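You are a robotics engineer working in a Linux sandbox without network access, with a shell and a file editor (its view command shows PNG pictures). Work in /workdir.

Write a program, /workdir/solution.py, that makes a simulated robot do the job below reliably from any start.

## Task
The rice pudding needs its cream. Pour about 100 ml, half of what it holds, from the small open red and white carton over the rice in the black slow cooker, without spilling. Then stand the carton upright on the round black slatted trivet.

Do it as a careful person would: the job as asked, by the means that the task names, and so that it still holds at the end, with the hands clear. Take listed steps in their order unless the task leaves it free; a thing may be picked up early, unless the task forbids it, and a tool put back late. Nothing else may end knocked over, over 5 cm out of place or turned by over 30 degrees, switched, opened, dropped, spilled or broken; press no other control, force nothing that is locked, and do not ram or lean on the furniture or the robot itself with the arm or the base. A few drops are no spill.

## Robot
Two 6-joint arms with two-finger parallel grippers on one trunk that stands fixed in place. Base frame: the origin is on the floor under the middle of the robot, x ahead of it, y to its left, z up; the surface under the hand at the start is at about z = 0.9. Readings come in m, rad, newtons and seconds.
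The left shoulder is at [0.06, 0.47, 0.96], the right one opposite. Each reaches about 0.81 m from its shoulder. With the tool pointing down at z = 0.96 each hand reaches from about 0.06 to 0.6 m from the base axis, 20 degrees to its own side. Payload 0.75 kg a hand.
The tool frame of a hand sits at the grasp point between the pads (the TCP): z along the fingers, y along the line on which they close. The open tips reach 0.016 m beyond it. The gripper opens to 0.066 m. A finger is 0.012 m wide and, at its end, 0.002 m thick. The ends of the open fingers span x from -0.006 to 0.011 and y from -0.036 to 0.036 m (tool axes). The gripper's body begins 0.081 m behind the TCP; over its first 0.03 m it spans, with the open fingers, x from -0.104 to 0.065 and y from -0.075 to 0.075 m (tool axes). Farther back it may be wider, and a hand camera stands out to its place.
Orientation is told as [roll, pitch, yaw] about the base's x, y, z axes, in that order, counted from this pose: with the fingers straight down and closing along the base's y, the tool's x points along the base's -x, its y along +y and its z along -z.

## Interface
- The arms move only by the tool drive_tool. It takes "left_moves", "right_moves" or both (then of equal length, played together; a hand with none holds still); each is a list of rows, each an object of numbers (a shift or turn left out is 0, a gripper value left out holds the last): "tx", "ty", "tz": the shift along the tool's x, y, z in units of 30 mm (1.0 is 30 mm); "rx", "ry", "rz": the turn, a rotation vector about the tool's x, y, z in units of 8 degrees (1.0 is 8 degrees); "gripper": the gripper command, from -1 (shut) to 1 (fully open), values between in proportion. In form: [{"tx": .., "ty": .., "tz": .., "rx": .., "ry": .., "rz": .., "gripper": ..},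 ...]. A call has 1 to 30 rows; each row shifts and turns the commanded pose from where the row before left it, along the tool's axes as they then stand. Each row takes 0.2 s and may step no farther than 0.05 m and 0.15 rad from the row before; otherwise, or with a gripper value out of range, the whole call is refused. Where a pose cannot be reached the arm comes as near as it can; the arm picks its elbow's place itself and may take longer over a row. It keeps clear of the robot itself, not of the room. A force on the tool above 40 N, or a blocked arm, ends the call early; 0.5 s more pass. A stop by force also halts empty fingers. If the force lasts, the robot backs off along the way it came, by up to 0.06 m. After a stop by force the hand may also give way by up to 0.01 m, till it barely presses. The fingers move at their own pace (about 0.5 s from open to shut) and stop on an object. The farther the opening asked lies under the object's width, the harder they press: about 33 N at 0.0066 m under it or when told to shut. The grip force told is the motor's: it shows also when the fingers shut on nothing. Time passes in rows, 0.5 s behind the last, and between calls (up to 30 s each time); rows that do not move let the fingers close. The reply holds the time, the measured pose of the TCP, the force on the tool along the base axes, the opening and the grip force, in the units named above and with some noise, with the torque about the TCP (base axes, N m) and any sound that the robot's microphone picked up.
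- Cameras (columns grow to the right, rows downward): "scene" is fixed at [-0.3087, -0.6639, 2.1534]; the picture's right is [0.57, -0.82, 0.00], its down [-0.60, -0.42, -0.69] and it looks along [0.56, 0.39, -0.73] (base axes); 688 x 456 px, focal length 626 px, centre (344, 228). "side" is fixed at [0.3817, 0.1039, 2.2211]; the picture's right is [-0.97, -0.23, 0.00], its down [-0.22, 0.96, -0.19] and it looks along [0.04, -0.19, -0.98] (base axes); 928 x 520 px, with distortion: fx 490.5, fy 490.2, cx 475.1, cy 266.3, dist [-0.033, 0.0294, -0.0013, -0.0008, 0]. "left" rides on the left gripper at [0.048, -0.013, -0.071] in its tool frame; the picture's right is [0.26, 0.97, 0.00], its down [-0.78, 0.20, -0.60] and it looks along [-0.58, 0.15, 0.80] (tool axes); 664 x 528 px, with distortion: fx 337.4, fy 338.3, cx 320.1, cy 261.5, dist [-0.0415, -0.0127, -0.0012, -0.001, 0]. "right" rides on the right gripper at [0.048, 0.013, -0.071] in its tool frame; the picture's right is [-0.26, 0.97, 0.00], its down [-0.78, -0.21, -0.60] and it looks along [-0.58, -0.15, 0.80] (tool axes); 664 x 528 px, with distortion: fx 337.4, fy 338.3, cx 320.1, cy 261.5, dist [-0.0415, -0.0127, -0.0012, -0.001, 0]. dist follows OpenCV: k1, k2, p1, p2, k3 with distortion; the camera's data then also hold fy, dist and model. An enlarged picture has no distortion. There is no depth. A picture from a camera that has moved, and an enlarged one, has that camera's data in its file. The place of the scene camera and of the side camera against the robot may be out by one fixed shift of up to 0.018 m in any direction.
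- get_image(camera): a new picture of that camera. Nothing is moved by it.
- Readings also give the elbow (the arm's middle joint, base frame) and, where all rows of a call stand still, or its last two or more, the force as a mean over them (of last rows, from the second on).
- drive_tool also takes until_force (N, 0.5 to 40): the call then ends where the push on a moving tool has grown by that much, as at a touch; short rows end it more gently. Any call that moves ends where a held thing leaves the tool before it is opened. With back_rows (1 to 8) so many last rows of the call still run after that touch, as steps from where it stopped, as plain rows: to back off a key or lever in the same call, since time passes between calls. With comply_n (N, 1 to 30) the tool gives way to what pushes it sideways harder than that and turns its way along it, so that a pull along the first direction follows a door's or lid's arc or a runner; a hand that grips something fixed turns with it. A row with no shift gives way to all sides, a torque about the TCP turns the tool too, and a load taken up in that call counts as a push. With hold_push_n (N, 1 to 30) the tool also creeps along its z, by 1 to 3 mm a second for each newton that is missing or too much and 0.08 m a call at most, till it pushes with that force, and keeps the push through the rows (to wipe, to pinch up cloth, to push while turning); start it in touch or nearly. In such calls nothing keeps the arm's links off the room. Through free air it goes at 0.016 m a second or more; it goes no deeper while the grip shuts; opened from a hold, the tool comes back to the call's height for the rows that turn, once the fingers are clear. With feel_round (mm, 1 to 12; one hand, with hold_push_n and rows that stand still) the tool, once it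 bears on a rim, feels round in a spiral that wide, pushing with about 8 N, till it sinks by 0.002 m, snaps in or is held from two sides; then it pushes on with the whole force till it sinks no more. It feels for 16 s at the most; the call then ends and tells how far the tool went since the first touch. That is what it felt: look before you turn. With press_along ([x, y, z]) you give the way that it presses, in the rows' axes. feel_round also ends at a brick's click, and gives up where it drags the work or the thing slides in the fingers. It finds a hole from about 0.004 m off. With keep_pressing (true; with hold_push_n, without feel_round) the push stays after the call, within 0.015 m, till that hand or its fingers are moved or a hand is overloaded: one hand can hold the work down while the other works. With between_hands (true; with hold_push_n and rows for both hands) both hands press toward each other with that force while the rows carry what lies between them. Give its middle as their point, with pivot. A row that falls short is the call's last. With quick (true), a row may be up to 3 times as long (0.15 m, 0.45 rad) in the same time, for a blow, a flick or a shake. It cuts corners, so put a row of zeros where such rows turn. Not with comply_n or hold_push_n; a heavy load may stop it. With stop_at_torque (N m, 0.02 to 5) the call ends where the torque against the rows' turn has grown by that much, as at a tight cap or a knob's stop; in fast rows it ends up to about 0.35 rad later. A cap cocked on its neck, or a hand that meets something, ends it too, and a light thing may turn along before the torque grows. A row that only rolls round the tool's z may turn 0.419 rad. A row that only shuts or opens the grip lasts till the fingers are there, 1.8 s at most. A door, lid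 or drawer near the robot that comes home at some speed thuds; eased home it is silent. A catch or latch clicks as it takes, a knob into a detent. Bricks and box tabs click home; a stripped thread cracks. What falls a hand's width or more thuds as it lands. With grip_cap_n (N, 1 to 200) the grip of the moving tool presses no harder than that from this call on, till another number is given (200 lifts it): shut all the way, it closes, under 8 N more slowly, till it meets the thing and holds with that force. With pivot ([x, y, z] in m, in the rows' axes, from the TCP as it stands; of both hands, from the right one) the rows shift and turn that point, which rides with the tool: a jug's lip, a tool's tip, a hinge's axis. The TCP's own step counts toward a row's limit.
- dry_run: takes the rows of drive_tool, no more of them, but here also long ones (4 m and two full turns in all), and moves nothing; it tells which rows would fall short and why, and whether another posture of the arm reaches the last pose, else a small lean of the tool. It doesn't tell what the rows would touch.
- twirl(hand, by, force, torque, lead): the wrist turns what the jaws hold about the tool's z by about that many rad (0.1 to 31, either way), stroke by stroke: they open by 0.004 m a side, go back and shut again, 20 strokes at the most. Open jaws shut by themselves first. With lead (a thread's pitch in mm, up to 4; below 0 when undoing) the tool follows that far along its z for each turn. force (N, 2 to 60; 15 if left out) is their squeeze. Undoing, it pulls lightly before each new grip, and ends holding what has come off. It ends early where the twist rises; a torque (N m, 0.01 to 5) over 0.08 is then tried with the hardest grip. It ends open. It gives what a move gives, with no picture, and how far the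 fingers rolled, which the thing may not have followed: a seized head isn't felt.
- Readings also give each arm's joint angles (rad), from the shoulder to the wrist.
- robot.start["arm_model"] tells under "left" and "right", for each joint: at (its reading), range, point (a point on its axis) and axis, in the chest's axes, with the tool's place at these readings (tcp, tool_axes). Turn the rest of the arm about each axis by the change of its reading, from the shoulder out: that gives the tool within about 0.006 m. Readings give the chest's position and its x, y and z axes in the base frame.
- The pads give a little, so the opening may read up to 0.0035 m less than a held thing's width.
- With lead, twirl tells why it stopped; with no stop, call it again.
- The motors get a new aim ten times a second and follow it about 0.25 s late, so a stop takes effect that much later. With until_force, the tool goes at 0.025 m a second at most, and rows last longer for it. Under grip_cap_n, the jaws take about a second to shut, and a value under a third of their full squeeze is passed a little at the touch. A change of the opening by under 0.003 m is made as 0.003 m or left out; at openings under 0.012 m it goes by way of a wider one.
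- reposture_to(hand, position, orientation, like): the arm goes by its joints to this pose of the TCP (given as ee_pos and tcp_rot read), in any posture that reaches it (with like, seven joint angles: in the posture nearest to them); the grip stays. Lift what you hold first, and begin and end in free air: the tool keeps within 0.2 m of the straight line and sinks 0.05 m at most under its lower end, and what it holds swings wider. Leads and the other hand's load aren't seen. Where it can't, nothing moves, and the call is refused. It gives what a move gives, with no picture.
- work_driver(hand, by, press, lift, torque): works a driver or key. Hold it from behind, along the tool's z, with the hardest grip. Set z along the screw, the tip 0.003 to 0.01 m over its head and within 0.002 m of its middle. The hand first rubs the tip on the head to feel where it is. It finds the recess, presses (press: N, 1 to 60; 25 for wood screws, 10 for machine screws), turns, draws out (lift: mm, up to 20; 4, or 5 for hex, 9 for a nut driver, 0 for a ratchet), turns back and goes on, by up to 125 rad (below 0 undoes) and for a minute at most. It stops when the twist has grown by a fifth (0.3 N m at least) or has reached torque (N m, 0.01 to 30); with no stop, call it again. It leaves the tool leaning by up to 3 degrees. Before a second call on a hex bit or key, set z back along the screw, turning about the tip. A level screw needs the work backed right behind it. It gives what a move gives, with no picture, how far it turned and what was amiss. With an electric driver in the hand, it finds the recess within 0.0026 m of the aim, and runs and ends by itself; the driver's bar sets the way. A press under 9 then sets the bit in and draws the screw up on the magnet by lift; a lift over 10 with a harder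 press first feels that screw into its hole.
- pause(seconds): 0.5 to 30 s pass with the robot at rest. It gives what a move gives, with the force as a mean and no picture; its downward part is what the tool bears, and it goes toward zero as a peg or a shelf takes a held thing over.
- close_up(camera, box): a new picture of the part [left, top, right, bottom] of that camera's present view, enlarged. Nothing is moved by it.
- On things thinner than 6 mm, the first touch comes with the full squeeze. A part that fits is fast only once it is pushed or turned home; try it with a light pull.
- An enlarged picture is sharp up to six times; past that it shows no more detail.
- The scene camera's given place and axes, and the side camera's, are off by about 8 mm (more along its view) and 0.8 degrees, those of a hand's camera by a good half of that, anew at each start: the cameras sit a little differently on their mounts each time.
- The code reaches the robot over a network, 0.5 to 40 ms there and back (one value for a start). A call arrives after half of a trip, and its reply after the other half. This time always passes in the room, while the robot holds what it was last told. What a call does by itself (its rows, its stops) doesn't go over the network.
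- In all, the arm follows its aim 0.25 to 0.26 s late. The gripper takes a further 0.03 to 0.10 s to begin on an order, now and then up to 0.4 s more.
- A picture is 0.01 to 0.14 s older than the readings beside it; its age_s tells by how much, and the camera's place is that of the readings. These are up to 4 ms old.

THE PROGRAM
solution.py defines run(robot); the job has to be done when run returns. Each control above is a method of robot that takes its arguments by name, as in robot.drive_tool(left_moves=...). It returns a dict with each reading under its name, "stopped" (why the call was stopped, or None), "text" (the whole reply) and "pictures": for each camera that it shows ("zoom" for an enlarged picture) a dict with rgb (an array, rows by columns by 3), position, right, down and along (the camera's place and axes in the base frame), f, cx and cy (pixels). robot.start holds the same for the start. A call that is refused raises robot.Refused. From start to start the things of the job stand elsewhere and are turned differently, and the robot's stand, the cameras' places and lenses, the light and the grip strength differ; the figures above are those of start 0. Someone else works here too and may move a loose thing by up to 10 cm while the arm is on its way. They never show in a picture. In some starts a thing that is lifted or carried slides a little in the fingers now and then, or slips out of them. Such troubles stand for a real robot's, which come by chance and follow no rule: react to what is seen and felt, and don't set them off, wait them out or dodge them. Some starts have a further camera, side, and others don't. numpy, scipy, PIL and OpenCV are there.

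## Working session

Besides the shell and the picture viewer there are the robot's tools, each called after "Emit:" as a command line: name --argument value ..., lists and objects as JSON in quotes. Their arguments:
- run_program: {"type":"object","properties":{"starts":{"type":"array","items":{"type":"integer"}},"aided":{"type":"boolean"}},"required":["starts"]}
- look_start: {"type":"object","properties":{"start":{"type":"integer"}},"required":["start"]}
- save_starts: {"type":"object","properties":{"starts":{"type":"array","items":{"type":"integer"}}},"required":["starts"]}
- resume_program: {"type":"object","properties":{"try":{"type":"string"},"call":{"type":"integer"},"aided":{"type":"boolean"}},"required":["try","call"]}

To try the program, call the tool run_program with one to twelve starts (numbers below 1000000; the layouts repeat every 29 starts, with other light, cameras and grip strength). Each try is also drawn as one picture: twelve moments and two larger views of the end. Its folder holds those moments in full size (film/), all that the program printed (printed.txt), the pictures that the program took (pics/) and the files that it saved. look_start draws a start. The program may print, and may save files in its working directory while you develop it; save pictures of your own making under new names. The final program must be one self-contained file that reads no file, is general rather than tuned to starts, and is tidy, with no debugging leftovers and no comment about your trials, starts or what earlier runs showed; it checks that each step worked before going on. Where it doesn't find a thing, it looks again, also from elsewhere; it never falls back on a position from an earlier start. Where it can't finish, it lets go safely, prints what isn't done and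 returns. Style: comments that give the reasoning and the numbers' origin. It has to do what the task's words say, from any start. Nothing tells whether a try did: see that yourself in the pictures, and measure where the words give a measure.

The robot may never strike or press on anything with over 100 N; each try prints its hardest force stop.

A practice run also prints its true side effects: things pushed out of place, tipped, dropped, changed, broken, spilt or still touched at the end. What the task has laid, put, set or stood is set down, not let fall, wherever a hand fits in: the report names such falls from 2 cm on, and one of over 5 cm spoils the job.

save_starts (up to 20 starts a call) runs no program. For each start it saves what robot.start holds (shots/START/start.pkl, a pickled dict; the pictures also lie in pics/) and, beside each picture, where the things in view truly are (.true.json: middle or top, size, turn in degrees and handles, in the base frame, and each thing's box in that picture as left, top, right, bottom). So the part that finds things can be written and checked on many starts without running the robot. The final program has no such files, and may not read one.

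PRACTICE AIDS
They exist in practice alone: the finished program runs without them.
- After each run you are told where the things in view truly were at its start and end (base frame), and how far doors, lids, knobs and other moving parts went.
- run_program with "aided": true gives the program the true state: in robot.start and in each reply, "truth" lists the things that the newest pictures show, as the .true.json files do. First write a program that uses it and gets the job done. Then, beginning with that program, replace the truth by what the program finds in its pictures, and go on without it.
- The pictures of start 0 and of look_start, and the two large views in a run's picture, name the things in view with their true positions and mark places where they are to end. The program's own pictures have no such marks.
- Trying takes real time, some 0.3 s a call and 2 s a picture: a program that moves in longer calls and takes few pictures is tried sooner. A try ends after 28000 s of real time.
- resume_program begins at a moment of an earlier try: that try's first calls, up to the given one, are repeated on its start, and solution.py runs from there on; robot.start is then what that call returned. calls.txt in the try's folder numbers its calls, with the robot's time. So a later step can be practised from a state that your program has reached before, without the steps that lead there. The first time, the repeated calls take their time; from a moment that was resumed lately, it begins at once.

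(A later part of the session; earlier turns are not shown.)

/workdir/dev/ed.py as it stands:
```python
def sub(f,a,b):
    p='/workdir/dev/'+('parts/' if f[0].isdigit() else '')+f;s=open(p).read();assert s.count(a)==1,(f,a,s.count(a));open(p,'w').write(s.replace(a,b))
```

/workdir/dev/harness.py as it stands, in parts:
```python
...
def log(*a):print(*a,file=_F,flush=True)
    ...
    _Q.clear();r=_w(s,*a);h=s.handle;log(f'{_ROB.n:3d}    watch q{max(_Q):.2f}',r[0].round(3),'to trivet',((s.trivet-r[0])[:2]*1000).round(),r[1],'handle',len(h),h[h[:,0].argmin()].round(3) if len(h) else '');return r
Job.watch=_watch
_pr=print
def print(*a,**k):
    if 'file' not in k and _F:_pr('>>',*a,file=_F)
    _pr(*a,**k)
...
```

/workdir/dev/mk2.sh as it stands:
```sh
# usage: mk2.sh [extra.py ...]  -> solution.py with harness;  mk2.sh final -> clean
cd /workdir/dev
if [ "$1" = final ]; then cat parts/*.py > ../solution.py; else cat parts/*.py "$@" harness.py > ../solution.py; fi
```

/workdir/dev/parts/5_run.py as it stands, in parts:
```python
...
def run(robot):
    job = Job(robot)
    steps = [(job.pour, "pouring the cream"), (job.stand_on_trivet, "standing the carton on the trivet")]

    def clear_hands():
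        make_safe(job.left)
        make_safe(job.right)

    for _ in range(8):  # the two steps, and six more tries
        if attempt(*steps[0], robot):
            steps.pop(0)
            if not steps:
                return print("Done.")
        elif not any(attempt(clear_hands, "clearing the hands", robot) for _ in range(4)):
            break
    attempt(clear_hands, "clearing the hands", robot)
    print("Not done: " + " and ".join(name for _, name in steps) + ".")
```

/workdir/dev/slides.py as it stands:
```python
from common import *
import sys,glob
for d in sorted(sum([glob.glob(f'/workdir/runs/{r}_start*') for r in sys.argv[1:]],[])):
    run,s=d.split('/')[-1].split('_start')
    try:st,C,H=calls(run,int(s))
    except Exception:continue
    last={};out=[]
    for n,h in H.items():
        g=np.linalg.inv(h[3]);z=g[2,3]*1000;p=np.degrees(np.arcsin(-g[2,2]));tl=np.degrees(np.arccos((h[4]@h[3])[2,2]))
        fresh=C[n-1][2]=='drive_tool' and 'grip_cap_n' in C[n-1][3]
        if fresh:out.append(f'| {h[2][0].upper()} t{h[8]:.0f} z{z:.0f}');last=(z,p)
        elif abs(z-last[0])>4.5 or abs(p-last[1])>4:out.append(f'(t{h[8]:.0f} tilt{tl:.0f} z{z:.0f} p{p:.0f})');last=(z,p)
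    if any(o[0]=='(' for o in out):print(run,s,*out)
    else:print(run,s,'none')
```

```bash
cd /workdir/dev; cp -r parts parts_v3; python3 - <<'E'
from ed import sub
sub('parts/5_run.py','for _ in range(8):  # the two steps, and six more tries','for _ in range(12):  # the two steps, and ten more tries: a slippery carton may need many')
sub('harness.py',"Job.watch=_watch","""Job.watch=_watch
_fr=find_rice
def find_rice(*a,**k):
    r=_fr(*a,**k);log('       ricescore %.2f'%_SC[-1]);return r""")
E
sh mk2.sh final; awk 'length>120{print FILENAME": "FNR": "length}' ../solution.py; python3 -m pyflakes ../solution.py 2>&1 | head; python3 -m pycodestyle --max-line-length=120 ../solution.py 2>&1 | head; grep -n -B3 -A2 "^# ----" ../solution.py | cut -c1-60; sh mk2.sh
```

```text
../solution.py: 515: 122
../solution.py: 538: 122
../solution.py: 558: 125
../solution.py: 958: 122
python3.13: No module named pyflakes
python3.13: No module named pycodestyle
40-    """A step did not work."""
41-
42-
43:# -------------------------------------------------------
44-
45-def turn(vector):
--
106-    return [np.vstack(part) for part in zip(*edges)]
107-
108-
109:# ------------------------------------------------------
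110-
111-class View:
--
399-    out, drop = np.meshgrid(np.arange(-0.013, 0.009, 0.0
400-    light = view.sample(view.rgb, lip + out[..., None] *
401-    return cv2.morphologyEx(light.astype(np.uint8), cv2.
402:# ------------------------------------------------------
403-
404-class Arm:
--
572-    return np.cumsum(pace) / pace.sum()
573-
574-
575:# ------------------------------------------------------
576-
577-MIDDLE, REACH = np.array([0.5, 0.0, COUNTER]), 0.6  # th
--
650-    raise Trouble("the carton was not found standing wit
651-
652-
653:# ------------------------------------------------------
654-
655-# Tool poses against the carton, on the way in to the gr
--
791-    set_down(arm, foot, azimuth)
792-
793-
794:# ------------------------------------------------------
795-
796-DRY_TILT = 60  # a carton filled to four fifths would ju
--
857-        roll_to(arm, end)  # in case the carton has slid
858-
859-
860:# ------------------------------------------------------
861-
862-HAND_OVER_X = 0.36  # 0.1 m in from the counter's edge
```

Emit:
run_program --starts '[1013,1014,1015,1016,1017,1018,1019,1020,1021,1022,1023,1024]'

```text
start 1013: the program ran to its end; ended at 256 s after 181 calls; force stops 0; side effects: none; picture: runs/017_start1013/film.png
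truly, at the start (base frame, m): heavy cream carton middle [0.39, -0.05, 0.966], turned -90.0 degrees; stoneware crock middle [0.75, -0.35, 1.008], turned -90.0 degrees; trivet middle [0.356, 0.143, 0.909], turned 61.0 degrees; lid middle [0.33, -0.25, 0.905], turned -90.0 degrees; stoneware jug middle [0.62, -0.556, 0.993], turned 94.0 degrees; measuring cup middle [0.62, 0.54, 0.926], turned -15.0 degrees; slow cooker dial middle [0.603, -0.35, 0.943], turned to 0.0 degrees (shut 0.0, open 180.0); spoon middle [0.61, 0.42, 0.909], turned 10.0 degrees; cinnamon sugar jar middle [0.594, -0.23, 0.981], turned -90.0 degrees; top drawer middle [0.495, 0.475, 0.778], slid to 0.0 (shut 0.0, open 0.465)
truly, at the end (base frame, m): heavy cream carton middle [0.357, 0.14, 0.984], turned -89.0 degrees; stoneware crock middle [0.75, -0.35, 1.008], turned -90.0 degrees; trivet middle [0.356, 0.143, 0.909], turned 61.0 degrees; lid middle [0.33, -0.25, 0.905], turned -90.0 degrees; cinnamon sugar jar middle [0.594, -0.23, 0.981], turned -90.0 degrees; salt shaker middle [0.566, -0.094, 0.935], turned -90.0 degrees; mesh strainer middle [0.57, 0.059, 1.018], turned -38.0 degrees; wooden spoon middle [0.703, -0.29, 1.042], turned -5.0 degrees; mixing bowl middle [0.611, 0.026, 0.974], turned -90.0 degrees; slow cooker dial middle [0.603, -0.35, 0.943], turned to 0.0 degrees (shut 0.0, open 180.0)
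truly, parts that move: slow cooker dial turns from 0 (shut) to 180 (open) degrees: 0 at the start, 0 to 0 on the way, 0 at the end; top drawer slides from 0 (shut) to 465 (open) mm: 0 at the start, 0 to 0 on the way, 0 at the end; clear jar wire bail turns from 0 (shut) to 104 (open) degrees: 104 at the start, 104 to 104 on the way, 104 at the end
While standing the carton on the trivet: the left arm stopped: stopped in row 7 (left hand): the held thing left the tool; the commanded pose is now the measured one.
While clearing the hands: the carton is not in the left hand.
While standing the carton on the trivet: the carton has slid in the left hand.
Done.

start 1014: the program ran to its end; ended at 195 s after 132 calls; force stops 0; side effects: none; picture: runs/017_start1014/film.png
truly, at the start (base frame, m): heavy cream carton middle [0.39, -0.1, 0.966], turned -90.0 degrees; stoneware crock middle [0.75, -0.4, 1.008], turned -90.0 degrees; trivet middle [0.371, 0.19, 0.909], turned -172.0 degrees; lid middle [0.33, -0.3, 0.905], turned -90.0 degrees; measuring cup middle [0.62, 0.49, 0.926], turned -15.0 degrees; slow cooker dial middle [0.603, -0.4, 0.943], turned to 0.0 degrees (shut 0.0, open 180.0); stoneware jug middle [0.62, -0.606, 0.993], turned 94.0 degrees; cinnamon sugar jar middle [0.594, -0.28, 0.981], turned -90.0 degrees; sponge middle [0.6, 0.66, 0.916]; top drawer middle [0.495, 0.425, 0.778], slid to 0.0 (shut 0.0, open 0.465); wooden spoon middle [0.702, -0.34, 1.042], turned -5.0 degrees; spoon middle [0.61, 0.37, 0.909], turned 10.0 degrees
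truly, at the end (base frame, m): heavy cream carton middle [0.385, 0.198, 0.984], turned -91.0 degrees; stoneware crock middle [0.75, -0.4, 1.008], turned -90.0 degrees; trivet middle [0.371, 0.19, 0.909], turned -172.0 degrees; mesh strainer middle [0.57, 0.009, 1.018], turned -38.0 degrees; salt shaker middle [0.566, -0.144, 0.935], turned -90.0 degrees; cinnamon sugar jar middle [0.594, -0.28, 0.981], turned -90.0 degrees; lid middle [0.33, -0.3, 0.905], turned -90.0 degrees; mixing bowl middle [0.611, -0.024, 0.974], turned -90.0 degrees; wooden spoon middle [0.703, -0.34, 1.042], turned -5.0 degrees; slow cooker dial middle [0.603, -0.4, 0.943], turned to 0.0 degrees (shut 0.0, open 180.0); cork stopper middle [0.747, -0.111, 0.974], turned -60.0 degrees
truly, parts that move: slow cooker dial turns from 0 (shut) to 180 (open) degrees: 0 at the start, 0 to 0 on the way, 0 at the end; top drawer slides from 0 (shut) to 465 (open) mm: 0 at the start, 0 to 0 on the way, 0 at the end; clear jar wire bail turns from 0 (shut) to 104 (open) degrees: 104 at the start, 104 to 104 on the way, 104 at the end
Done.

start 1015: the program ran to its end; ended at 194 s after 134 calls; force stops 0; side effects: none; picture: runs/017_start1015/film.png
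truly, at the start (base frame, m): heavy cream carton middle [0.39, -0.05, 0.966], turned -90.0 degrees; stoneware crock middle [0.75, -0.35, 1.008], turned -90.0 degrees; trivet middle [0.356, 0.221, 0.909], turned 5.0 degrees; lid middle [0.33, -0.25, 0.905], turned -90.0 degrees; stoneware jug middle [0.62, -0.556, 0.993], turned 94.0 degrees; measuring cup middle [0.62, 0.54, 0.926], turned -15.0 degrees; slow cooker dial middle [0.603, -0.35, 0.943], turned to 0.0 degrees (shut 0.0, open 180.0); cinnamon sugar jar middle [0.594, -0.23, 0.981], turned -90.0 degrees; spoon middle [0.61, 0.42, 0.909], turned 10.0 degrees; top drawer middle [0.495, 0.475, 0.778], slid to 0.0 (shut 0.0, open 0.465)
truly, at the end (base frame, m): heavy cream carton middle [0.358, 0.217, 0.984], turned -90.0 degrees; stoneware crock middle [0.75, -0.35, 1.008], turned -90.0 degrees; trivet middle [0.356, 0.221, 0.909], turned 5.0 degrees; mesh strainer middle [0.57, 0.059, 1.018], turned -38.0 degrees; cinnamon sugar jar middle [0.594, -0.23, 0.981], turned -90.0 degrees; salt shaker middle [0.566, -0.094, 0.935], turned -90.0 degrees; lid middle [0.33, -0.25, 0.905], turned -90.0 degrees; mixing bowl middle [0.611, 0.026, 0.974], turned -90.0 degrees; wooden spoon middle [0.703, -0.29, 1.042], turned -5.0 degrees; slow cooker dial middle [0.603, -0.35, 0.943], turned to 0.0 degrees (shut 0.0, open 180.0); cork stopper middle [0.747, -0.061, 0.974], turned -60.0 degrees
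truly, parts that move: slow cooker dial turns from 0 (shut) to 180 (open) degrees: 0 at the start, 0 to 0 on the way, 0 at the end; top drawer slides from 0 (shut) to 465 (open) mm: 0 at the start, 0 to 0 on the way, 0 at the end; clear jar wire bail turns from 0 (shut) to 104 (open) degrees: 104 at the start, 104 to 104 on the way, 104 at the end
Done.

start 1016: the program ran to its end; ended at 193 s after 130 calls; force stops 0; side effects: none; picture: runs/017_start1016/film.png
truly, at the start (base frame, m): heavy cream carton middle [0.39, 0.0, 0.966], turned -90.0 degrees; stoneware crock middle [0.75, -0.3, 1.008], turned -90.0 degrees; trivet middle [0.357, 0.274, 0.909], turned -115.0 degrees; stoneware jug middle [0.62, -0.506, 0.993], turned 94.0 degrees; lid middle [0.33, -0.2, 0.905], turned -90.0 degrees; measuring cup middle [0.62, 0.59, 0.926], turned -15.0 degrees; slow cooker dial middle [0.603, -0.3, 0.943], turned to 0.0 degrees (shut 0.0, open 180.0); spoon middle [0.61, 0.47, 0.909], turned 10.0 degrees; top drawer middle [0.495, 0.525, 0.778], slid to 0.0 (shut 0.0, open 0.465)
truly, at the end (base frame, m): heavy cream carton middle [0.357, 0.264, 0.984], turned -92.0 degrees; stoneware crock middle [0.75, -0.3, 1.008], turned -90.0 degrees; trivet middle [0.357, 0.274, 0.909], turned -115.0 degrees; cinnamon sugar jar middle [0.594, -0.18, 0.981], turned -90.0 degrees; lid middle [0.33, -0.2, 0.905], turned -90.0 degrees; salt shaker middle [0.566, -0.044, 0.935], turned -90.0 degrees; wooden spoon middle [0.703, -0.24, 1.042], turned -5.0 degrees; mesh strainer middle [0.57, 0.109, 1.018], turned -38.0 degrees; slow cooker dial middle [0.603, -0.3, 0.943], turned to 0.0 degrees (shut 0.0, open 180.0); mixing bowl middle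 [0.611, 0.076, 0.974], turned -90.0 degrees; cork stopper middle [0.747, -0.011, 0.974], turned -60.0 degrees
truly, parts that move: slow cooker dial turns from 0 (shut) to 180 (open) degrees: 0 at the start, 0 to 0 on the way, 0 at the end; top drawer slides from 0 (shut) to 465 (open) mm: 0 at the start, 0 to 0 on the way, 0 at the end; clear jar wire bail turns from 0 (shut) to 104 (open) degrees: 104 at the start, 104 to 104 on the way, 104 at the end
Done.

start 1017: the program ran to its end; ended at 288 s after 207 calls; force stops 0; side effects: none; picture: runs/017_start1017/film.png
truly, at the start (base frame, m): heavy cream carton middle [0.39, -0.15, 0.966], turned -90.0 degrees; stoneware crock middle [0.75, -0.45, 1.008], turned -90.0 degrees; trivet middle [0.353, 0.181, 0.909], turned 74.0 degrees; lid middle [0.33, -0.35, 0.905], turned -90.0 degrees; slow cooker dial middle [0.603, -0.45, 0.943], turned to 0.0 degrees (shut 0.0, open 180.0); measuring cup middle [0.62, 0.44, 0.926], turned -15.0 degrees; cinnamon sugar jar middle [0.594, -0.33, 0.981], turned -90.0 degrees; stoneware jug middle [0.62, -0.656, 0.993], turned 94.0 degrees; sponge middle [0.6, 0.61, 0.916]; wooden spoon middle [0.702, -0.39, 1.042], turned -5.0 degrees; top drawer middle [0.495, 0.375, 0.778], slid to 0.0 (shut 0.0, open 0.465); spoon middle [0.61, 0.32, 0.909], turned 10.0 degrees; salt shaker middle [0.566, -0.194, 0.935], turned -90.0 degrees
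truly, at the end (base frame, m): heavy cream carton middle [0.365, 0.177, 0.984], turned -91.0 degrees; stoneware crock middle [0.75, -0.45, 1.008], turned -90.0 degrees; trivet middle [0.353, 0.181, 0.909], turned 74.0 degrees; mesh strainer middle [0.57, -0.041, 1.018], turned -38.0 degrees; salt shaker middle [0.566, -0.194, 0.935], turned -90.0 degrees; mixing bowl middle [0.611, -0.074, 0.974], turned -90.0 degrees; lid middle [0.33, -0.35, 0.905], turned -90.0 degrees; cinnamon sugar jar middle [0.594, -0.33, 0.981], turned -90.0 degrees; wooden spoon middle [0.703, -0.39, 1.042], turned -5.0 degrees
truly, parts that move: slow cooker dial turns from 0 (shut) to 180 (open) degrees: 0 at the start, 0 to 0 on the way, 0 at the end; top drawer slides from 0 (shut) to 465 (open) mm: 0 at the start, 0 to 0 on the way, 0 at the end; clear jar wire bail turns from 0 (shut) to 104 (open) degrees: 104 at the start, 104 to 104 on the way, 104 at the end; second drawer slides from 0 (shut) to 465 (open) mm: 0 at the start, 0 to 0 on the way, 0 at the end
While pouring the cream: the carton has slid in the right hand.
While standing the carton on the trivet: the carton has slid in the left hand.
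While standing the carton on the trivet: the carton has slid in the left hand.
Done.

start 1018: the program ran to its end; ended at 190 s after 130 calls; force stops 0; side effects: none; picture: runs/017_start1018/film.png
truly, at the start (base frame, m): heavy cream carton middle [0.39, -0.05, 0.966], turned -90.0 degrees; stoneware crock middle [0.75, -0.35, 1.008], turned -90.0 degrees; trivet middle [0.363, 0.175, 0.909], turned 0.0 degrees; lid middle [0.33, -0.25, 0.905], turned -90.0 degrees; stoneware jug middle [0.62, -0.556, 0.993], turned 94.0 degrees; measuring cup middle [0.62, 0.54, 0.926], turned -15.0 degrees; slow cooker dial middle [0.603, -0.35, 0.943], turned to 0.0 degrees (shut 0.0, open 180.0); spoon middle [0.61, 0.42, 0.909], turned 10.0 degrees; top drawer middle [0.495, 0.475, 0.778], slid to 0.0 (shut 0.0, open 0.465); cinnamon sugar jar middle [0.594, -0.23, 0.981], turned -90.0 degrees
truly, at the end (base frame, m): heavy cream carton middle [0.359, 0.171, 0.984], turned -89.0 degrees; stoneware crock middle [0.75, -0.35, 1.008], turned -90.0 degrees; trivet middle [0.363, 0.175, 0.909], turned 0.0 degrees; cinnamon sugar jar middle [0.594, -0.23, 0.981], turned -90.0 degrees; lid middle [0.33, -0.25, 0.905], turned -90.0 degrees; mesh strainer middle [0.57, 0.059, 1.018], turned -38.0 degrees; salt shaker middle [0.566, -0.094, 0.935], turned -90.0 degrees; mixing bowl middle [0.611, 0.026, 0.974], turned -90.0 degrees; wooden spoon middle [0.703, -0.29, 1.042], turned -5.0 degrees; slow cooker dial middle [0.603, -0.35, 0.943], turned to 0.0 degrees (shut 0.0, open 180.0); cork stopper middle [0.747, -0.061, 0.974], turned -60.0 degrees
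truly, parts that move: slow cooker dial turns from 0 (shut) to 180 (open) degrees: 0 at the start, 0 to 0 on the way, 0 at the end; top drawer slides from 0 (shut) to 465 (open) mm: 0 at the start, 0 to 0 on the way, 0 at the end; clear jar wire bail turns from 0 (shut) to 104 (open) degrees: 104 at the start, 104 to 104 on the way, 104 at the end
Done.

start 1019: the program ran to its end; ended at 200 s after 137 calls; force stops 0; side effects: none; picture: runs/017_start1019/film.png
truly, at the start (base frame, m): heavy cream carton middle [0.39, -0.05, 0.966], turned -90.0 degrees; stoneware crock middle [0.75, -0.35, 1.008], turned -90.0 degrees; trivet middle [0.382, 0.287, 0.909], turned -18.0 degrees; lid middle [0.33, -0.25, 0.905], turned -90.0 degrees; stoneware jug middle [0.62, -0.556, 0.993], turned 94.0 degrees; measuring cup middle [0.62, 0.54, 0.926], turned -15.0 degrees; slow cooker dial middle [0.603, -0.35, 0.943], turned to 0.0 degrees (shut 0.0, open 180.0); spoon middle [0.61, 0.42, 0.909], turned 10.0 degrees; cinnamon sugar jar middle [0.594, -0.23, 0.981], turned -90.0 degrees; top drawer middle [0.495, 0.475, 0.778], slid to 0.0 (shut 0.0, open 0.465)
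truly, at the end (base frame, m): heavy cream carton middle [0.394, 0.283, 0.984], turned -90.0 degrees; stoneware crock middle [0.75, -0.35, 1.008], turned -90.0 degrees; trivet middle [0.382, 0.287, 0.909], turned -18.0 degrees; mesh strainer middle [0.57, 0.059, 1.018], turned -38.0 degrees; salt shaker middle [0.566, -0.094, 0.935], turned -90.0 degrees; cinnamon sugar jar middle [0.594, -0.23, 0.981], turned -90.0 degrees; lid middle [0.33, -0.25, 0.905], turned -90.0 degrees; mixing bowl middle [0.611, 0.026, 0.974], turned -90.0 degrees; wooden spoon middle [0.703, -0.29, 1.042], turned -5.0 degrees; slow cooker dial middle [0.603, -0.35, 0.943], turned to 0.0 degrees (shut 0.0, open 180.0); cork stopper middle [0.747, -0.061, 0.974], turned -60.0 degrees
truly, parts that move: slow cooker dial turns from 0 (shut) to 180 (open) degrees: 0 at the start, 0 to 0 on the way, 0 at the end; top drawer slides from 0 (shut) to 465 (open) mm: 0 at the start, 0 to 0 on the way, 0 at the end; clear jar wire bail turns from 0 (shut) to 104 (open) degrees: 104 at the start, 104 to 104 on the way, 104 at the end; gingerbread paper tag turns from 0 (shut) to 110 (open) degrees: -0 at the start, -0 to -0 on the way, -0 at the end; second drawer slides from 0 (shut) to 465 (open) mm: 0 at the start, 0 to 0 on the way, 0 at the end
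Done.

start 1020: the program ran to its end; ended at 243 s after 194 calls; force stops 0; side effects: none; picture: runs/017_start1020/film.png
truly, at the start (base frame, m): heavy cream carton middle [0.39, -0.05, 0.966], turned -90.0 degrees; stoneware crock middle [0.75, -0.35, 1.008], turned -90.0 degrees; trivet middle [0.352, 0.137, 0.909], turned -164.0 degrees; lid middle [0.33, -0.25, 0.905], turned -90.0 degrees; stoneware jug middle [0.62, -0.556, 0.993], turned 94.0 degrees; measuring cup middle [0.62, 0.54, 0.926], turned -15.0 degrees; slow cooker dial middle [0.603, -0.35, 0.943], turned to 0.0 degrees (shut 0.0, open 180.0); spoon middle [0.61, 0.42, 0.909], turned 10.0 degrees; cinnamon sugar jar middle [0.594, -0.23, 0.981], turned -90.0 degrees; top drawer middle [0.495, 0.475, 0.778], slid to 0.0 (shut 0.0, open 0.465)
truly, at the end (base frame, m): heavy cream carton middle [0.374, -0.454, 0.966], turned -163.0 degrees; stoneware crock middle [0.75, -0.35, 1.008], turned -90.0 degrees; trivet middle [0.352, 0.137, 0.909], turned -164.0 degrees; lid middle [0.33, -0.25, 0.905], turned -90.0 degrees; cinnamon sugar jar middle [0.594, -0.23, 0.981], turned -90.0 degrees; slow cooker dial middle [0.603, -0.35, 0.943], turned to 0.0 degrees (shut 0.0, open 180.0); salt shaker middle [0.566, -0.094, 0.935], turned -90.0 degrees; wooden spoon middle [0.703, -0.29, 1.042], turned -5.0 degrees
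truly, parts that move: slow cooker dial turns from 0 (shut) to 180 (open) degrees: 0 at the start, 0 to 0 on the way, 0 at the end; top drawer slides from 0 (shut) to 465 (open) mm: 0 at the start, 0 to 0 on the way, 0 at the end; clear jar wire bail turns from 0 (shut) to 104 (open) degrees: 104 at the start, 104 to 104 on the way, 104 at the end; gingerbread paper tag turns from 0 (shut) to 110 (open) degrees: -0 at the start, -0 to -0 on the way, -0 at the end
While standing the carton on the trivet: the carton has slid in the left hand.
While standing the carton on the trivet: the right hand's camera does not see the trivet.
While standing the carton on the trivet: the right hand cannot reach [ 0.17 -0.51  1.23].
While standing the carton on the trivet: the right hand cannot reach [ 0.17 -0.5   1.23].
While standing the carton on the trivet: the right hand cannot reach [ 0.17 -0.5   1.23].
While standing the carton on the trivet: the right hand cannot reach [ 0.17 -0.5   1.23].
While standing the carton on the trivet: the right hand cannot reach [ 0.17 -0.5   1.23].
While standing the carton on the trivet: the right hand cannot reach [ 0.17 -0.5   1.23].
While standing the carton on the trivet: the right hand cannot reach [ 0.17 -0.5   1.23].
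While standing the carton on the trivet: the right hand cannot reach [ 0.17 -0.5   1.23].
While standing the carton on the trivet: the right hand cannot reach [ 0.17 -0.5   1.23].
Not done: standing the carton on the trivet.

start 1021: the program ran to its end; ended at 329 s after 222 calls; force stops 0; side effects: none; picture: runs/017_start1021/film.png
truly, at the start (base frame, m): heavy cream carton middle [0.39, -0.1, 0.966], turned -90.0 degrees; stoneware crock middle [0.75, -0.4, 1.008], turned -90.0 degrees; trivet middle [0.334, 0.098, 0.909], turned 170.0 degrees; lid middle [0.33, -0.3, 0.905], turned -90.0 degrees; measuring cup middle [0.62, 0.49, 0.926], turned -15.0 degrees; slow cooker dial middle [0.603, -0.4, 0.943], turned to 0.0 degrees (shut 0.0, open 180.0); stoneware jug middle [0.62, -0.606, 0.993], turned 94.0 degrees; cinnamon sugar jar middle [0.594, -0.28, 0.981], turned -90.0 degrees; top drawer middle [0.495, 0.425, 0.778], slid to 0.0 (shut 0.0, open 0.465); sponge middle [0.6, 0.66, 0.916]; spoon middle [0.61, 0.37, 0.909], turned 10.0 degrees; wooden spoon middle [0.702, -0.34, 1.042], turned -5.0 degrees
truly, at the end (base frame, m): heavy cream carton middle [0.346, 0.093, 0.984], turned -89.0 degrees; stoneware crock middle [0.75, -0.4, 1.008], turned -90.0 degrees; trivet middle [0.334, 0.098, 0.909], turned 170.0 degrees; cinnamon sugar jar middle [0.594, -0.28, 0.981], turned -90.0 degrees; lid middle [0.33, -0.3, 0.905], turned -90.0 degrees; salt shaker middle [0.566, -0.144, 0.935], turned -90.0 degrees; wooden spoon middle [0.703, -0.34, 1.042], turned -5.0 degrees; mesh strainer middle [0.57, 0.009, 1.018], turned -38.0 degrees; slow cooker dial middle [0.603, -0.4, 0.943], turned to 0.0 degrees (shut 0.0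, open 180.0); mixing bowl middle [0.611, -0.024, 0.974], turned -90.0 degrees; cork stopper middle [0.747, -0.111, 0.974], turned -60.0 degrees
truly, parts that move: slow cooker dial turns from 0 (shut) to 180 (open) degrees: 0 at the start, 0 to 0 on the way, 0 at the end; top drawer slides from 0 (shut) to 465 (open) mm: 0 at the start, 0 to 0 on the way, 0 at the end; clear jar wire bail turns from 0 (shut) to 104 (open) degrees: 104 at the start, 104 to 104 on the way, 104 at the end
While pouring the cream: the carton has slid in the right hand.
While pouring the cream: the carton has slid in the right hand.
While pouring the cream: the carton has slid in the right hand.
Done.

start 1022: the program ran to its end; ended at 198 s after 135 calls; force stops 0; side effects: none; picture: runs/017_start1022/film.png
truly, at the start (base frame, m): heavy cream carton middle [0.39, -0.1, 0.966], turned -90.0 degrees; stoneware crock middle [0.75, -0.4, 1.008], turned -90.0 degrees; trivet middle [0.331, 0.192, 0.909], turned 84.0 degrees; lid middle [0.33, -0.3, 0.905], turned -90.0 degrees; measuring cup middle [0.62, 0.49, 0.926], turned -15.0 degrees; slow cooker dial middle [0.603, -0.4, 0.943], turned to 0.0 degrees (shut 0.0, open 180.0); stoneware jug middle [0.62, -0.606, 0.993], turned 94.0 degrees; cinnamon sugar jar middle [0.594, -0.28, 0.981], turned -90.0 degrees; sponge middle [0.6, 0.66, 0.916]; top drawer middle [0.495, 0.425, 0.778], slid to 0.0 (shut 0.0, open 0.465); spoon middle [0.61, 0.37, 0.909], turned 10.0 degrees; wooden spoon middle [0.702, -0.34, 1.042], turned -5.0 degrees
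truly, at the end (base frame, m): heavy cream carton middle [0.339, 0.19, 0.984], turned -91.0 degrees; stoneware crock middle [0.75, -0.4, 1.008], turned -90.0 degrees; trivet middle [0.331, 0.192, 0.909], turned 84.0 degrees; mesh strainer middle [0.57, 0.009, 1.018], turned -38.0 degrees; salt shaker middle [0.566, -0.144, 0.935], turned -90.0 degrees; mixing bowl middle [0.611, -0.024, 0.974], turned -90.0 degrees; cinnamon sugar jar middle [0.594, -0.28, 0.981], turned -90.0 degrees; lid middle [0.33, -0.3, 0.905], turned -90.0 degrees; wooden spoon middle [0.703, -0.34, 1.042], turned -5.0 degrees; cork stopper middle [0.747, -0.111, 0.974], turned -60.0 degrees; slow cooker dial middle [0.603, -0.4, 0.943], turned to 0.0 degrees (shut 0.0, open 180.0)
truly, parts that move: slow cooker dial turns from 0 (shut) to 180 (open) degrees: 0 at the start, 0 to 0 on the way, 0 at the end; top drawer slides from 0 (shut) to 465 (open) mm: 0 at the start, 0 to 0 on the way, 0 at the end; clear jar wire bail turns from 0 (shut) to 104 (open) degrees: 104 at the start, 104 to 104 on the way, 104 at the end
Done.

start 1023: the program ran to its end; ended at 194 s after 132 calls; force stops 0; side effects: none; picture: runs/017_start1023/film.png
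truly, at the start (base frame, m): heavy cream carton middle [0.39, -0.05, 0.966], turned -90.0 degrees; stoneware crock middle [0.75, -0.35, 1.008], turned -90.0 degrees; trivet middle [0.353, 0.205, 0.909], turned -81.0 degrees; lid middle [0.33, -0.25, 0.905], turned -90.0 degrees; stoneware jug middle [0.62, -0.556, 0.993], turned 94.0 degrees; measuring cup middle [0.62, 0.54, 0.926], turned -15.0 degrees; slow cooker dial middle [0.603, -0.35, 0.943], turned to 0.0 degrees (shut 0.0, open 180.0); cinnamon sugar jar middle [0.594, -0.23, 0.981], turned -90.0 degrees; spoon middle [0.61, 0.42, 0.909], turned 10.0 degrees; top drawer middle [0.495, 0.475, 0.778], slid to 0.0 (shut 0.0, open 0.465)
truly, at the end (base frame, m): heavy cream carton middle [0.357, 0.2, 0.984], turned -90.0 degrees; stoneware crock middle [0.75, -0.35, 1.008], turned -90.0 degrees; trivet middle [0.353, 0.205, 0.909], turned -81.0 degrees; mesh strainer middle [0.57, 0.059, 1.018], turned -38.0 degrees; cinnamon sugar jar middle [0.594, -0.23, 0.981], turned -90.0 degrees; salt shaker middle [0.566, -0.094, 0.935], turned -90.0 degrees; lid middle [0.33, -0.25, 0.905], turned -90.0 degrees; mixing bowl middle [0.611, 0.026, 0.974], turned -90.0 degrees; wooden spoon middle [0.703, -0.29, 1.042], turned -5.0 degrees; slow cooker dial middle [0.603, -0.35, 0.943], turned to 0.0 degrees (shut 0.0, open 180.0); cork stopper middle [0.747, -0.061, 0.974], turned -60.0 degrees
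truly, parts that move: slow cooker dial turns from 0 (shut) to 180 (open) degrees: 0 at the start, 0 to 0 on the way, 0 at the end; top drawer slides from 0 (shut) to 465 (open) mm: 0 at the start, 0 to 0 on the way, 0 at the end; clear jar wire bail turns from 0 (shut) to 104 (open) degrees: 104 at the start, 104 to 104 on the way, 104 at the end
Done.

start 1024: the program ran to its end; ended at 189 s after 132 calls; force stops 0; side effects: none; picture: runs/017_start1024/film.png
truly, at the start (base frame, m): heavy cream carton middle [0.39, 0.0, 0.966], turned -90.0 degrees; stoneware crock middle [0.75, -0.3, 1.008], turned -90.0 degrees; trivet middle [0.341, 0.255, 0.909], turned -104.0 degrees; stoneware jug middle [0.62, -0.506, 0.993], turned 94.0 degrees; lid middle [0.33, -0.2, 0.905], turned -90.0 degrees; measuring cup middle [0.62, 0.59, 0.926], turned -15.0 degrees; slow cooker dial middle [0.603, -0.3, 0.943], turned to 0.0 degrees (shut 0.0, open 180.0); spoon middle [0.61, 0.47, 0.909], turned 10.0 degrees; top drawer middle [0.495, 0.525, 0.778], slid to 0.0 (shut 0.0, open 0.465)
truly, at the end (base frame, m): heavy cream carton middle [0.351, 0.252, 0.984], turned -90.0 degrees; stoneware crock middle [0.75, -0.3, 1.008], turned -90.0 degrees; trivet middle [0.341, 0.255, 0.909], turned -104.0 degrees; cinnamon sugar jar middle [0.594, -0.18, 0.981], turned -90.0 degrees; lid middle [0.33, -0.2, 0.905], turned -90.0 degrees; salt shaker middle [0.566, -0.044, 0.935], turned -90.0 degrees; mesh strainer middle [0.57, 0.109, 1.018], turned -38.0 degrees; wooden spoon middle [0.703, -0.24, 1.042], turned -5.0 degrees; mixing bowl middle [0.611, 0.076, 0.974], turned -90.0 degrees; slow cooker dial middle [0.603, -0.3, 0.943], turned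 to 0.0 degrees (shut 0.0, open 180.0)
truly, parts that move: slow cooker dial turns from 0 (shut) to 180 (open) degrees: 0 at the start, 0 to 0 on the way, 0 at the end; top drawer slides from 0 (shut) to 465 (open) mm: 0 at the start, 0 to 0 on the way, 0 at the end; clear jar wire bail turns from 0 (shut) to 104 (open) degrees: 104 at the start, 104 to 104 on the way, 104 at the end
Done.
```

```bash
cd /workdir/dev; python3 slides.py 017; n=$(grep -n ">>" ../runs/017_start1020/log.txt | head -1 | cut -d: -f1); sed -n "$((n-22)),$((n+75))p" ../runs/017_start1020/log.txt | sed 's/  */ /g' | sed -E 's/ err .* q \[[^]]*\]//' | cut -c1-150
```

```text
017 1013 | R t38 z87 (t47 tilt16 z99 p29) | L t162 z92 | L t198 z89 (t201 tilt2 z111 p21) | L t232 z91
017 1014 | R t38 z88 (t97 tilt94 z95 p25) | L t167 z90
017 1015 none
017 1016 none
017 1017 | R t37 z89 (t40 tilt1 z116 p22) | R t71 z89 (t93 tilt73 z96 p26) (t153 tilt4 z104 p33) | L t198 z91 (t200 tilt1 z112 p23) | L t230 z92 (t233 tilt3 z123 p19) | L t261 z91
017 1018 none
017 1019 none
017 1020 | R t39 z88 (t53 tilt52 z96 p27) (t114 tilt16 z110 p30) | L t166 z90 (t169 tilt2 z109 p21) | R t199 z91
017 1021 | R t38 z90 (t40 tilt1 z118 p22) | R t75 z89 (t84 tilt15 z102 p28) (t88 tilt52 z109 p28) | R t138 z91 (t141 tilt1 z107 p23) | R t175 z90 (t195 tilt72 z98 p26) | L t303 z92
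017 1022 none
017 1023 none
017 1024 none
 91 t 122.8 r n 4 goal [ 0.362 -0.017 1.028] F 5 w 0.0536 16.6
 92 hold q0.60 tcp [ -0. 5.5 109.5] pitch 30.3 side 0.5 tilt 1.2 foot [ 0.363 -0.02 0.92 ] 
 93 t 124.1 r n 3 goal [ 0.362 -0.017 1.016] F 5 w 0.0536 16.1
 94 hold q0.61 tcp [ -0. 5.5 109.5] pitch 30.3 side 0.5 tilt 0.3 foot [ 0.36 -0.022 0.907] 
 95 t 125.9 r n 5 goal [ 0.362 -0.017 1.006] F 7 w 0.0536 16.5
 96 hold q0.59 tcp [ -0. 5.5 109.5] pitch 30.3 side 0.5 tilt 0.5 foot [ 0.364 -0.021 0.9 ] 
 98 t 129.8 r n 8 goal [ 0.343 -0.075 1.01 ] F 18 w 0.0657 0.0
 99 t 131.9 r n 8 goal [ 0.306 -0.17 1.16 ] F 10 w 0.0657 0.1
100 t 134.4 r n10 goal [ 0.4 -0.172 1.23 ] F 21 w 0.0657 0.1
 find_trivet 0.47 [0.345 0.129 0.918]
103 t 144.0 l n41 goal [0.225 0.124 1.23 ] F 13 w 0.066 0.1
104 sight q0.57 (array([ 0.357 , -0.0245, 0.9004]), np.float64(-23.1), np.float64(0.2)) off [ 0. 0.6 0.8 0.8 -0.6 1.2] cam [ 2.3 -0. -0.4]
105 t 148.3 l n 4 goal [0.21 0.037 1.161] F 17 w 0.066 0.1
106 sight q0.60 (array([ 0.3628, -0.015 , 0.8999]), np.float64(-21.3), np.float64(0.3)) off [ 0. 0.1 1.1 -0.4 0.4 3.1] cam [ 2.3 -0. -0.5]
107 t 154.1 l n 8 goal [0.27 0.021 1.06 ] F 6 w 0.066 0.1
108 sight q0.57 (array([ 0.3648, -0.0101, 0.8992]), np.float64(-20.7), np.float64(0.1)) off [-0. 0.2 0.7 -0.5 1.4 3.4] cam [ 2.3 0.1 -0.7]
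109 t 160.0 l n 5 goal [0.311 0.01 1.009] F 5 w 0.066 0.1
110 sight q0.56 (array([ 0.3659, -0.0101, 0.8988]), np.float64(-20.5), np.float64(0.4)) off [-0. 0. 0.7 -0.6 1.5 3.5] cam [ 2.3 0.1 -0.7]
111 t 164.5 l n11 goal [ 0.366 -0.01 0.99 ] F 16 w 0.066 0.1
113 hold q0.56 tcp [-1.3 -0.5 90.3] pitch 21.8 side -0.1 tilt 0.4 foot [ 0.367 -0.012 0.899] 
114 t 169.1 l n 7 goal [ 0.365 -0.01 1.03 ] F 10 w 0.0536 16.1
115 hold q0.64 tcp [ -3.7 -0.5 109.3] pitch 20.7 side -0.1 tilt 2.3 foot [ 0.367 -0.009 0.91 ] 
>> While standing the carton on the trivet: the carton has slid in the left hand.
116 hold q0.61 tcp [ -3.7 -0.5 109.3] pitch 20.7 side -0.1 tilt 2.3 foot [ 0.367 -0.009 0.91 ] 
117 hold q0.62 tcp [ -3.7 -0.5 109.3] pitch 20.7 side -0.1 tilt 2.3 foot [ 0.367 -0.009 0.91 ] 
118 t 170.9 l n 3 goal [ 0.362 -0.009 1.014] F 5 w 0.0536 16.1
119 hold q0.63 tcp [ -3.7 -0.5 109.3] pitch 20.7 side -0.1 tilt 0.2 foot [ 0.367 -0.009 0.903] 
120 t 172.7 l n 5 goal [ 0.362 -0.009 1.004] F 10 w 0.0539 16.8
121 hold q0.61 tcp [ -3.7 -0.5 109.3] pitch 20.7 side -0.1 tilt 0.9 foot [ 0.369 -0.011 0.9 ] 
123 t 176.6 l n 7 goal [0.314 0.009 1.009] F 17 w 0.0657 0.0
124 t 178.8 l n 8 goal [0.218 0.044 1.159] F 8 w 0.0657 0.1
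 find_trivet 0.22 None
 find_trivet 0.28 [ 1.034 -0.274 0.918]
131 t 183.5 r n 8 goal [ 0.314 -0.246 1.23 ] F 16 w 0.0657 0.0
132 sight q0.66 (array([ 0.3679, -0.0289, 0.9008]), np.float64(158.7), np.float64(0.4)) off [-0.1 -0.2 0.6 -0.8 1.9 4.1] cam [ 0.4 1. -0.9]
133 t 186.3 r n 4 goal [ 0.308 -0.177 1.161] F 7 w 0.0657 0.2
134 sight q0.66 (array([ 0.3681, -0.0275, 0.9001]), np.float64(158.5), np.float64(0.6)) off [-0.1 -0.3 0.8 -0.7 1.9 4.2] cam [ 0.4 1. -0.9]
135 t 190.3 r n 8 goal [ 0.33 -0.12 1.06] F 6 w 0.0657 0.0
136 sight q0.65 (array([ 0.3664, -0.0263, 0.8989]), np.float64(159.4), np.float64(0.2)) off [-0.1 -0.3 0.7 -0.7 1.9 4.2] cam [ 0.4 1. -0.9]
137 t 193.3 r n 5 goal [ 0.346 -0.081 1.009] F 14 w 0.0657 0.0
138 sight q0.63 (array([ 0.3666, -0.026 , 0.8996]), np.float64(159.4), np.float64(0.2)) off [-0.1 -0.3 0.8 -0.7 1.9 4.2] cam [ 0.4 1. -0.9]
139 t 197.6 r n10 goal [ 0.366 -0.026 0.991] F 16 w 0.0657 0.1
141 hold q0.61 tcp [-0.5 0.8 90.7] pitch 21.4 side 0.3 tilt 0.1 foot [ 0.367 -0.026 0.9 ] 
142 t 201.9 r n 7 goal [ 0.367 -0.027 1.031] F 10 w 0.0542 15.4
143 hold q0.60 tcp [-0.5 0.8 90.7] pitch 21.4 side 0.3 tilt 1.4 foot [ 0.364 -0.027 0.927] 
144 t 203.3 r n 3 goal [ 0.367 -0.027 1.031] F 9 w 0.0542 15.6
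145 hold q0.60 tcp [-0.5 0.8 90.7] pitch 21.4 side 0.3 tilt 0.3 foot [ 0.366 -0.026 0.938] 
146 hold q0.60 tcp [-0.5 0.8 90.7] pitch 21.4 side 0.3 tilt 0.3 foot [ 0.366 -0.026 0.938] 
147 t 208.7 r n22 goal [ 0.359 -0.455 1.031] F 6 w 0.0542 15.4
 find_trivet 0.19 None
 find_trivet 0.28 None
150 hold q0.49 tcp [-0.5 0.8 90.7] pitch 21.4 side 0.3 tilt 2.3 foot [ 0.364 -0.451 0.951] 
151 t 210.5 r n 4 goal [ 0.359 -0.455 1.009] F 6 w 0.0542 16.0
152 hold q0.48 tcp [-0.5 0.8 90.7] pitch 21.4 side 0.3 tilt 2.0 foot [ 0.364 -0.454 0.927] 
153 t 211.9 r n 3 goal [ 0.359 -0.455 0.997] F 9 w 0.0542 16.1
154 hold q0.48 tcp [-0.5 0.8 90.7] pitch 21.4 side 0.3 tilt 0.6 foot [ 0.36 -0.452 0.908] 
155 t 213.7 r n 5 goal [ 0.359 -0.455 0.987] F 8 w 0.0542 15.4
156 hold q0.49 tcp [-0.5 0.8 90.7] pitch 21.4 side 0.3 tilt 0.4 foot [ 0.361 -0.455 0.898] 
158 t 217.7 r n 8 goal [ 0.306 -0.471 1.01 ] F 14 w 0.066 0.0
159 t 219.8 r n 8 goal [ 0.208 -0.499 1.16 ] F 16 w 0.066 0.1
160 t 223.1 r n14 goal [ 0.44 -0.584 1.23 ] F 15 w 0.066 0.0
 find_trivet 0.15 None
>> While standing the carton on the trivet: the right hand's camera does not see the trivet.
 find_trivet 0.52 [0.325 0.158 0.918]
165 t 227.3 l n11 goal [0.221 0.289 1.23 ] F 11 w 0.0657 0.1
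169 t 231.8 r n16 goal [ 0.298 -0.272 1.23 ] F 15 w 0.066 0.1
>> While standing the carton on the trivet: the right hand cannot reach [ 0.17 -0.51 1.23].
 find_trivet 0.35 [0.325 0.158 0.918]
>> While standing the carton on the trivet: the right hand cannot reach [ 0.17 -0.5 1.23].
 find_trivet 0.35 [0.325 0.158 0.918]
>> While standing the carton on the trivet: the right hand cannot reach [ 0.17 -0.5 1.23].
 find_trivet 0.35 [0.325 0.158 0.918]
>> While standing the carton on the trivet: the right hand cannot reach [ 0.17 -0.5 1.23].
 find_trivet 0.35 [0.326 0.158 0.918]
>> While standing the carton on the trivet: the right hand cannot reach [ 0.17 -0.5 1.23].
 find_trivet 0.35 [0.326 0.158 0.918]
>> While standing the carton on the trivet: the right hand cannot reach [ 0.17 -0.5 1.23].
 find_trivet 0.35 [0.326 0.158 0.918]
>> While standing the carton on the trivet: the right hand cannot reach [ 0.17 -0.5 1.23].
 find_trivet 0.35 [0.325 0.158 0.918]
>> While standing the carton on the trivet: the right hand cannot reach [ 0.17 -0.5 1.23].
 find_trivet 0.35 [0.325 0.158 0.918]
>> While standing the carton on the trivet: the right hand cannot reach [ 0.17 -0.5 1.23].
>> Not done: standing the carton on the trivet.
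```

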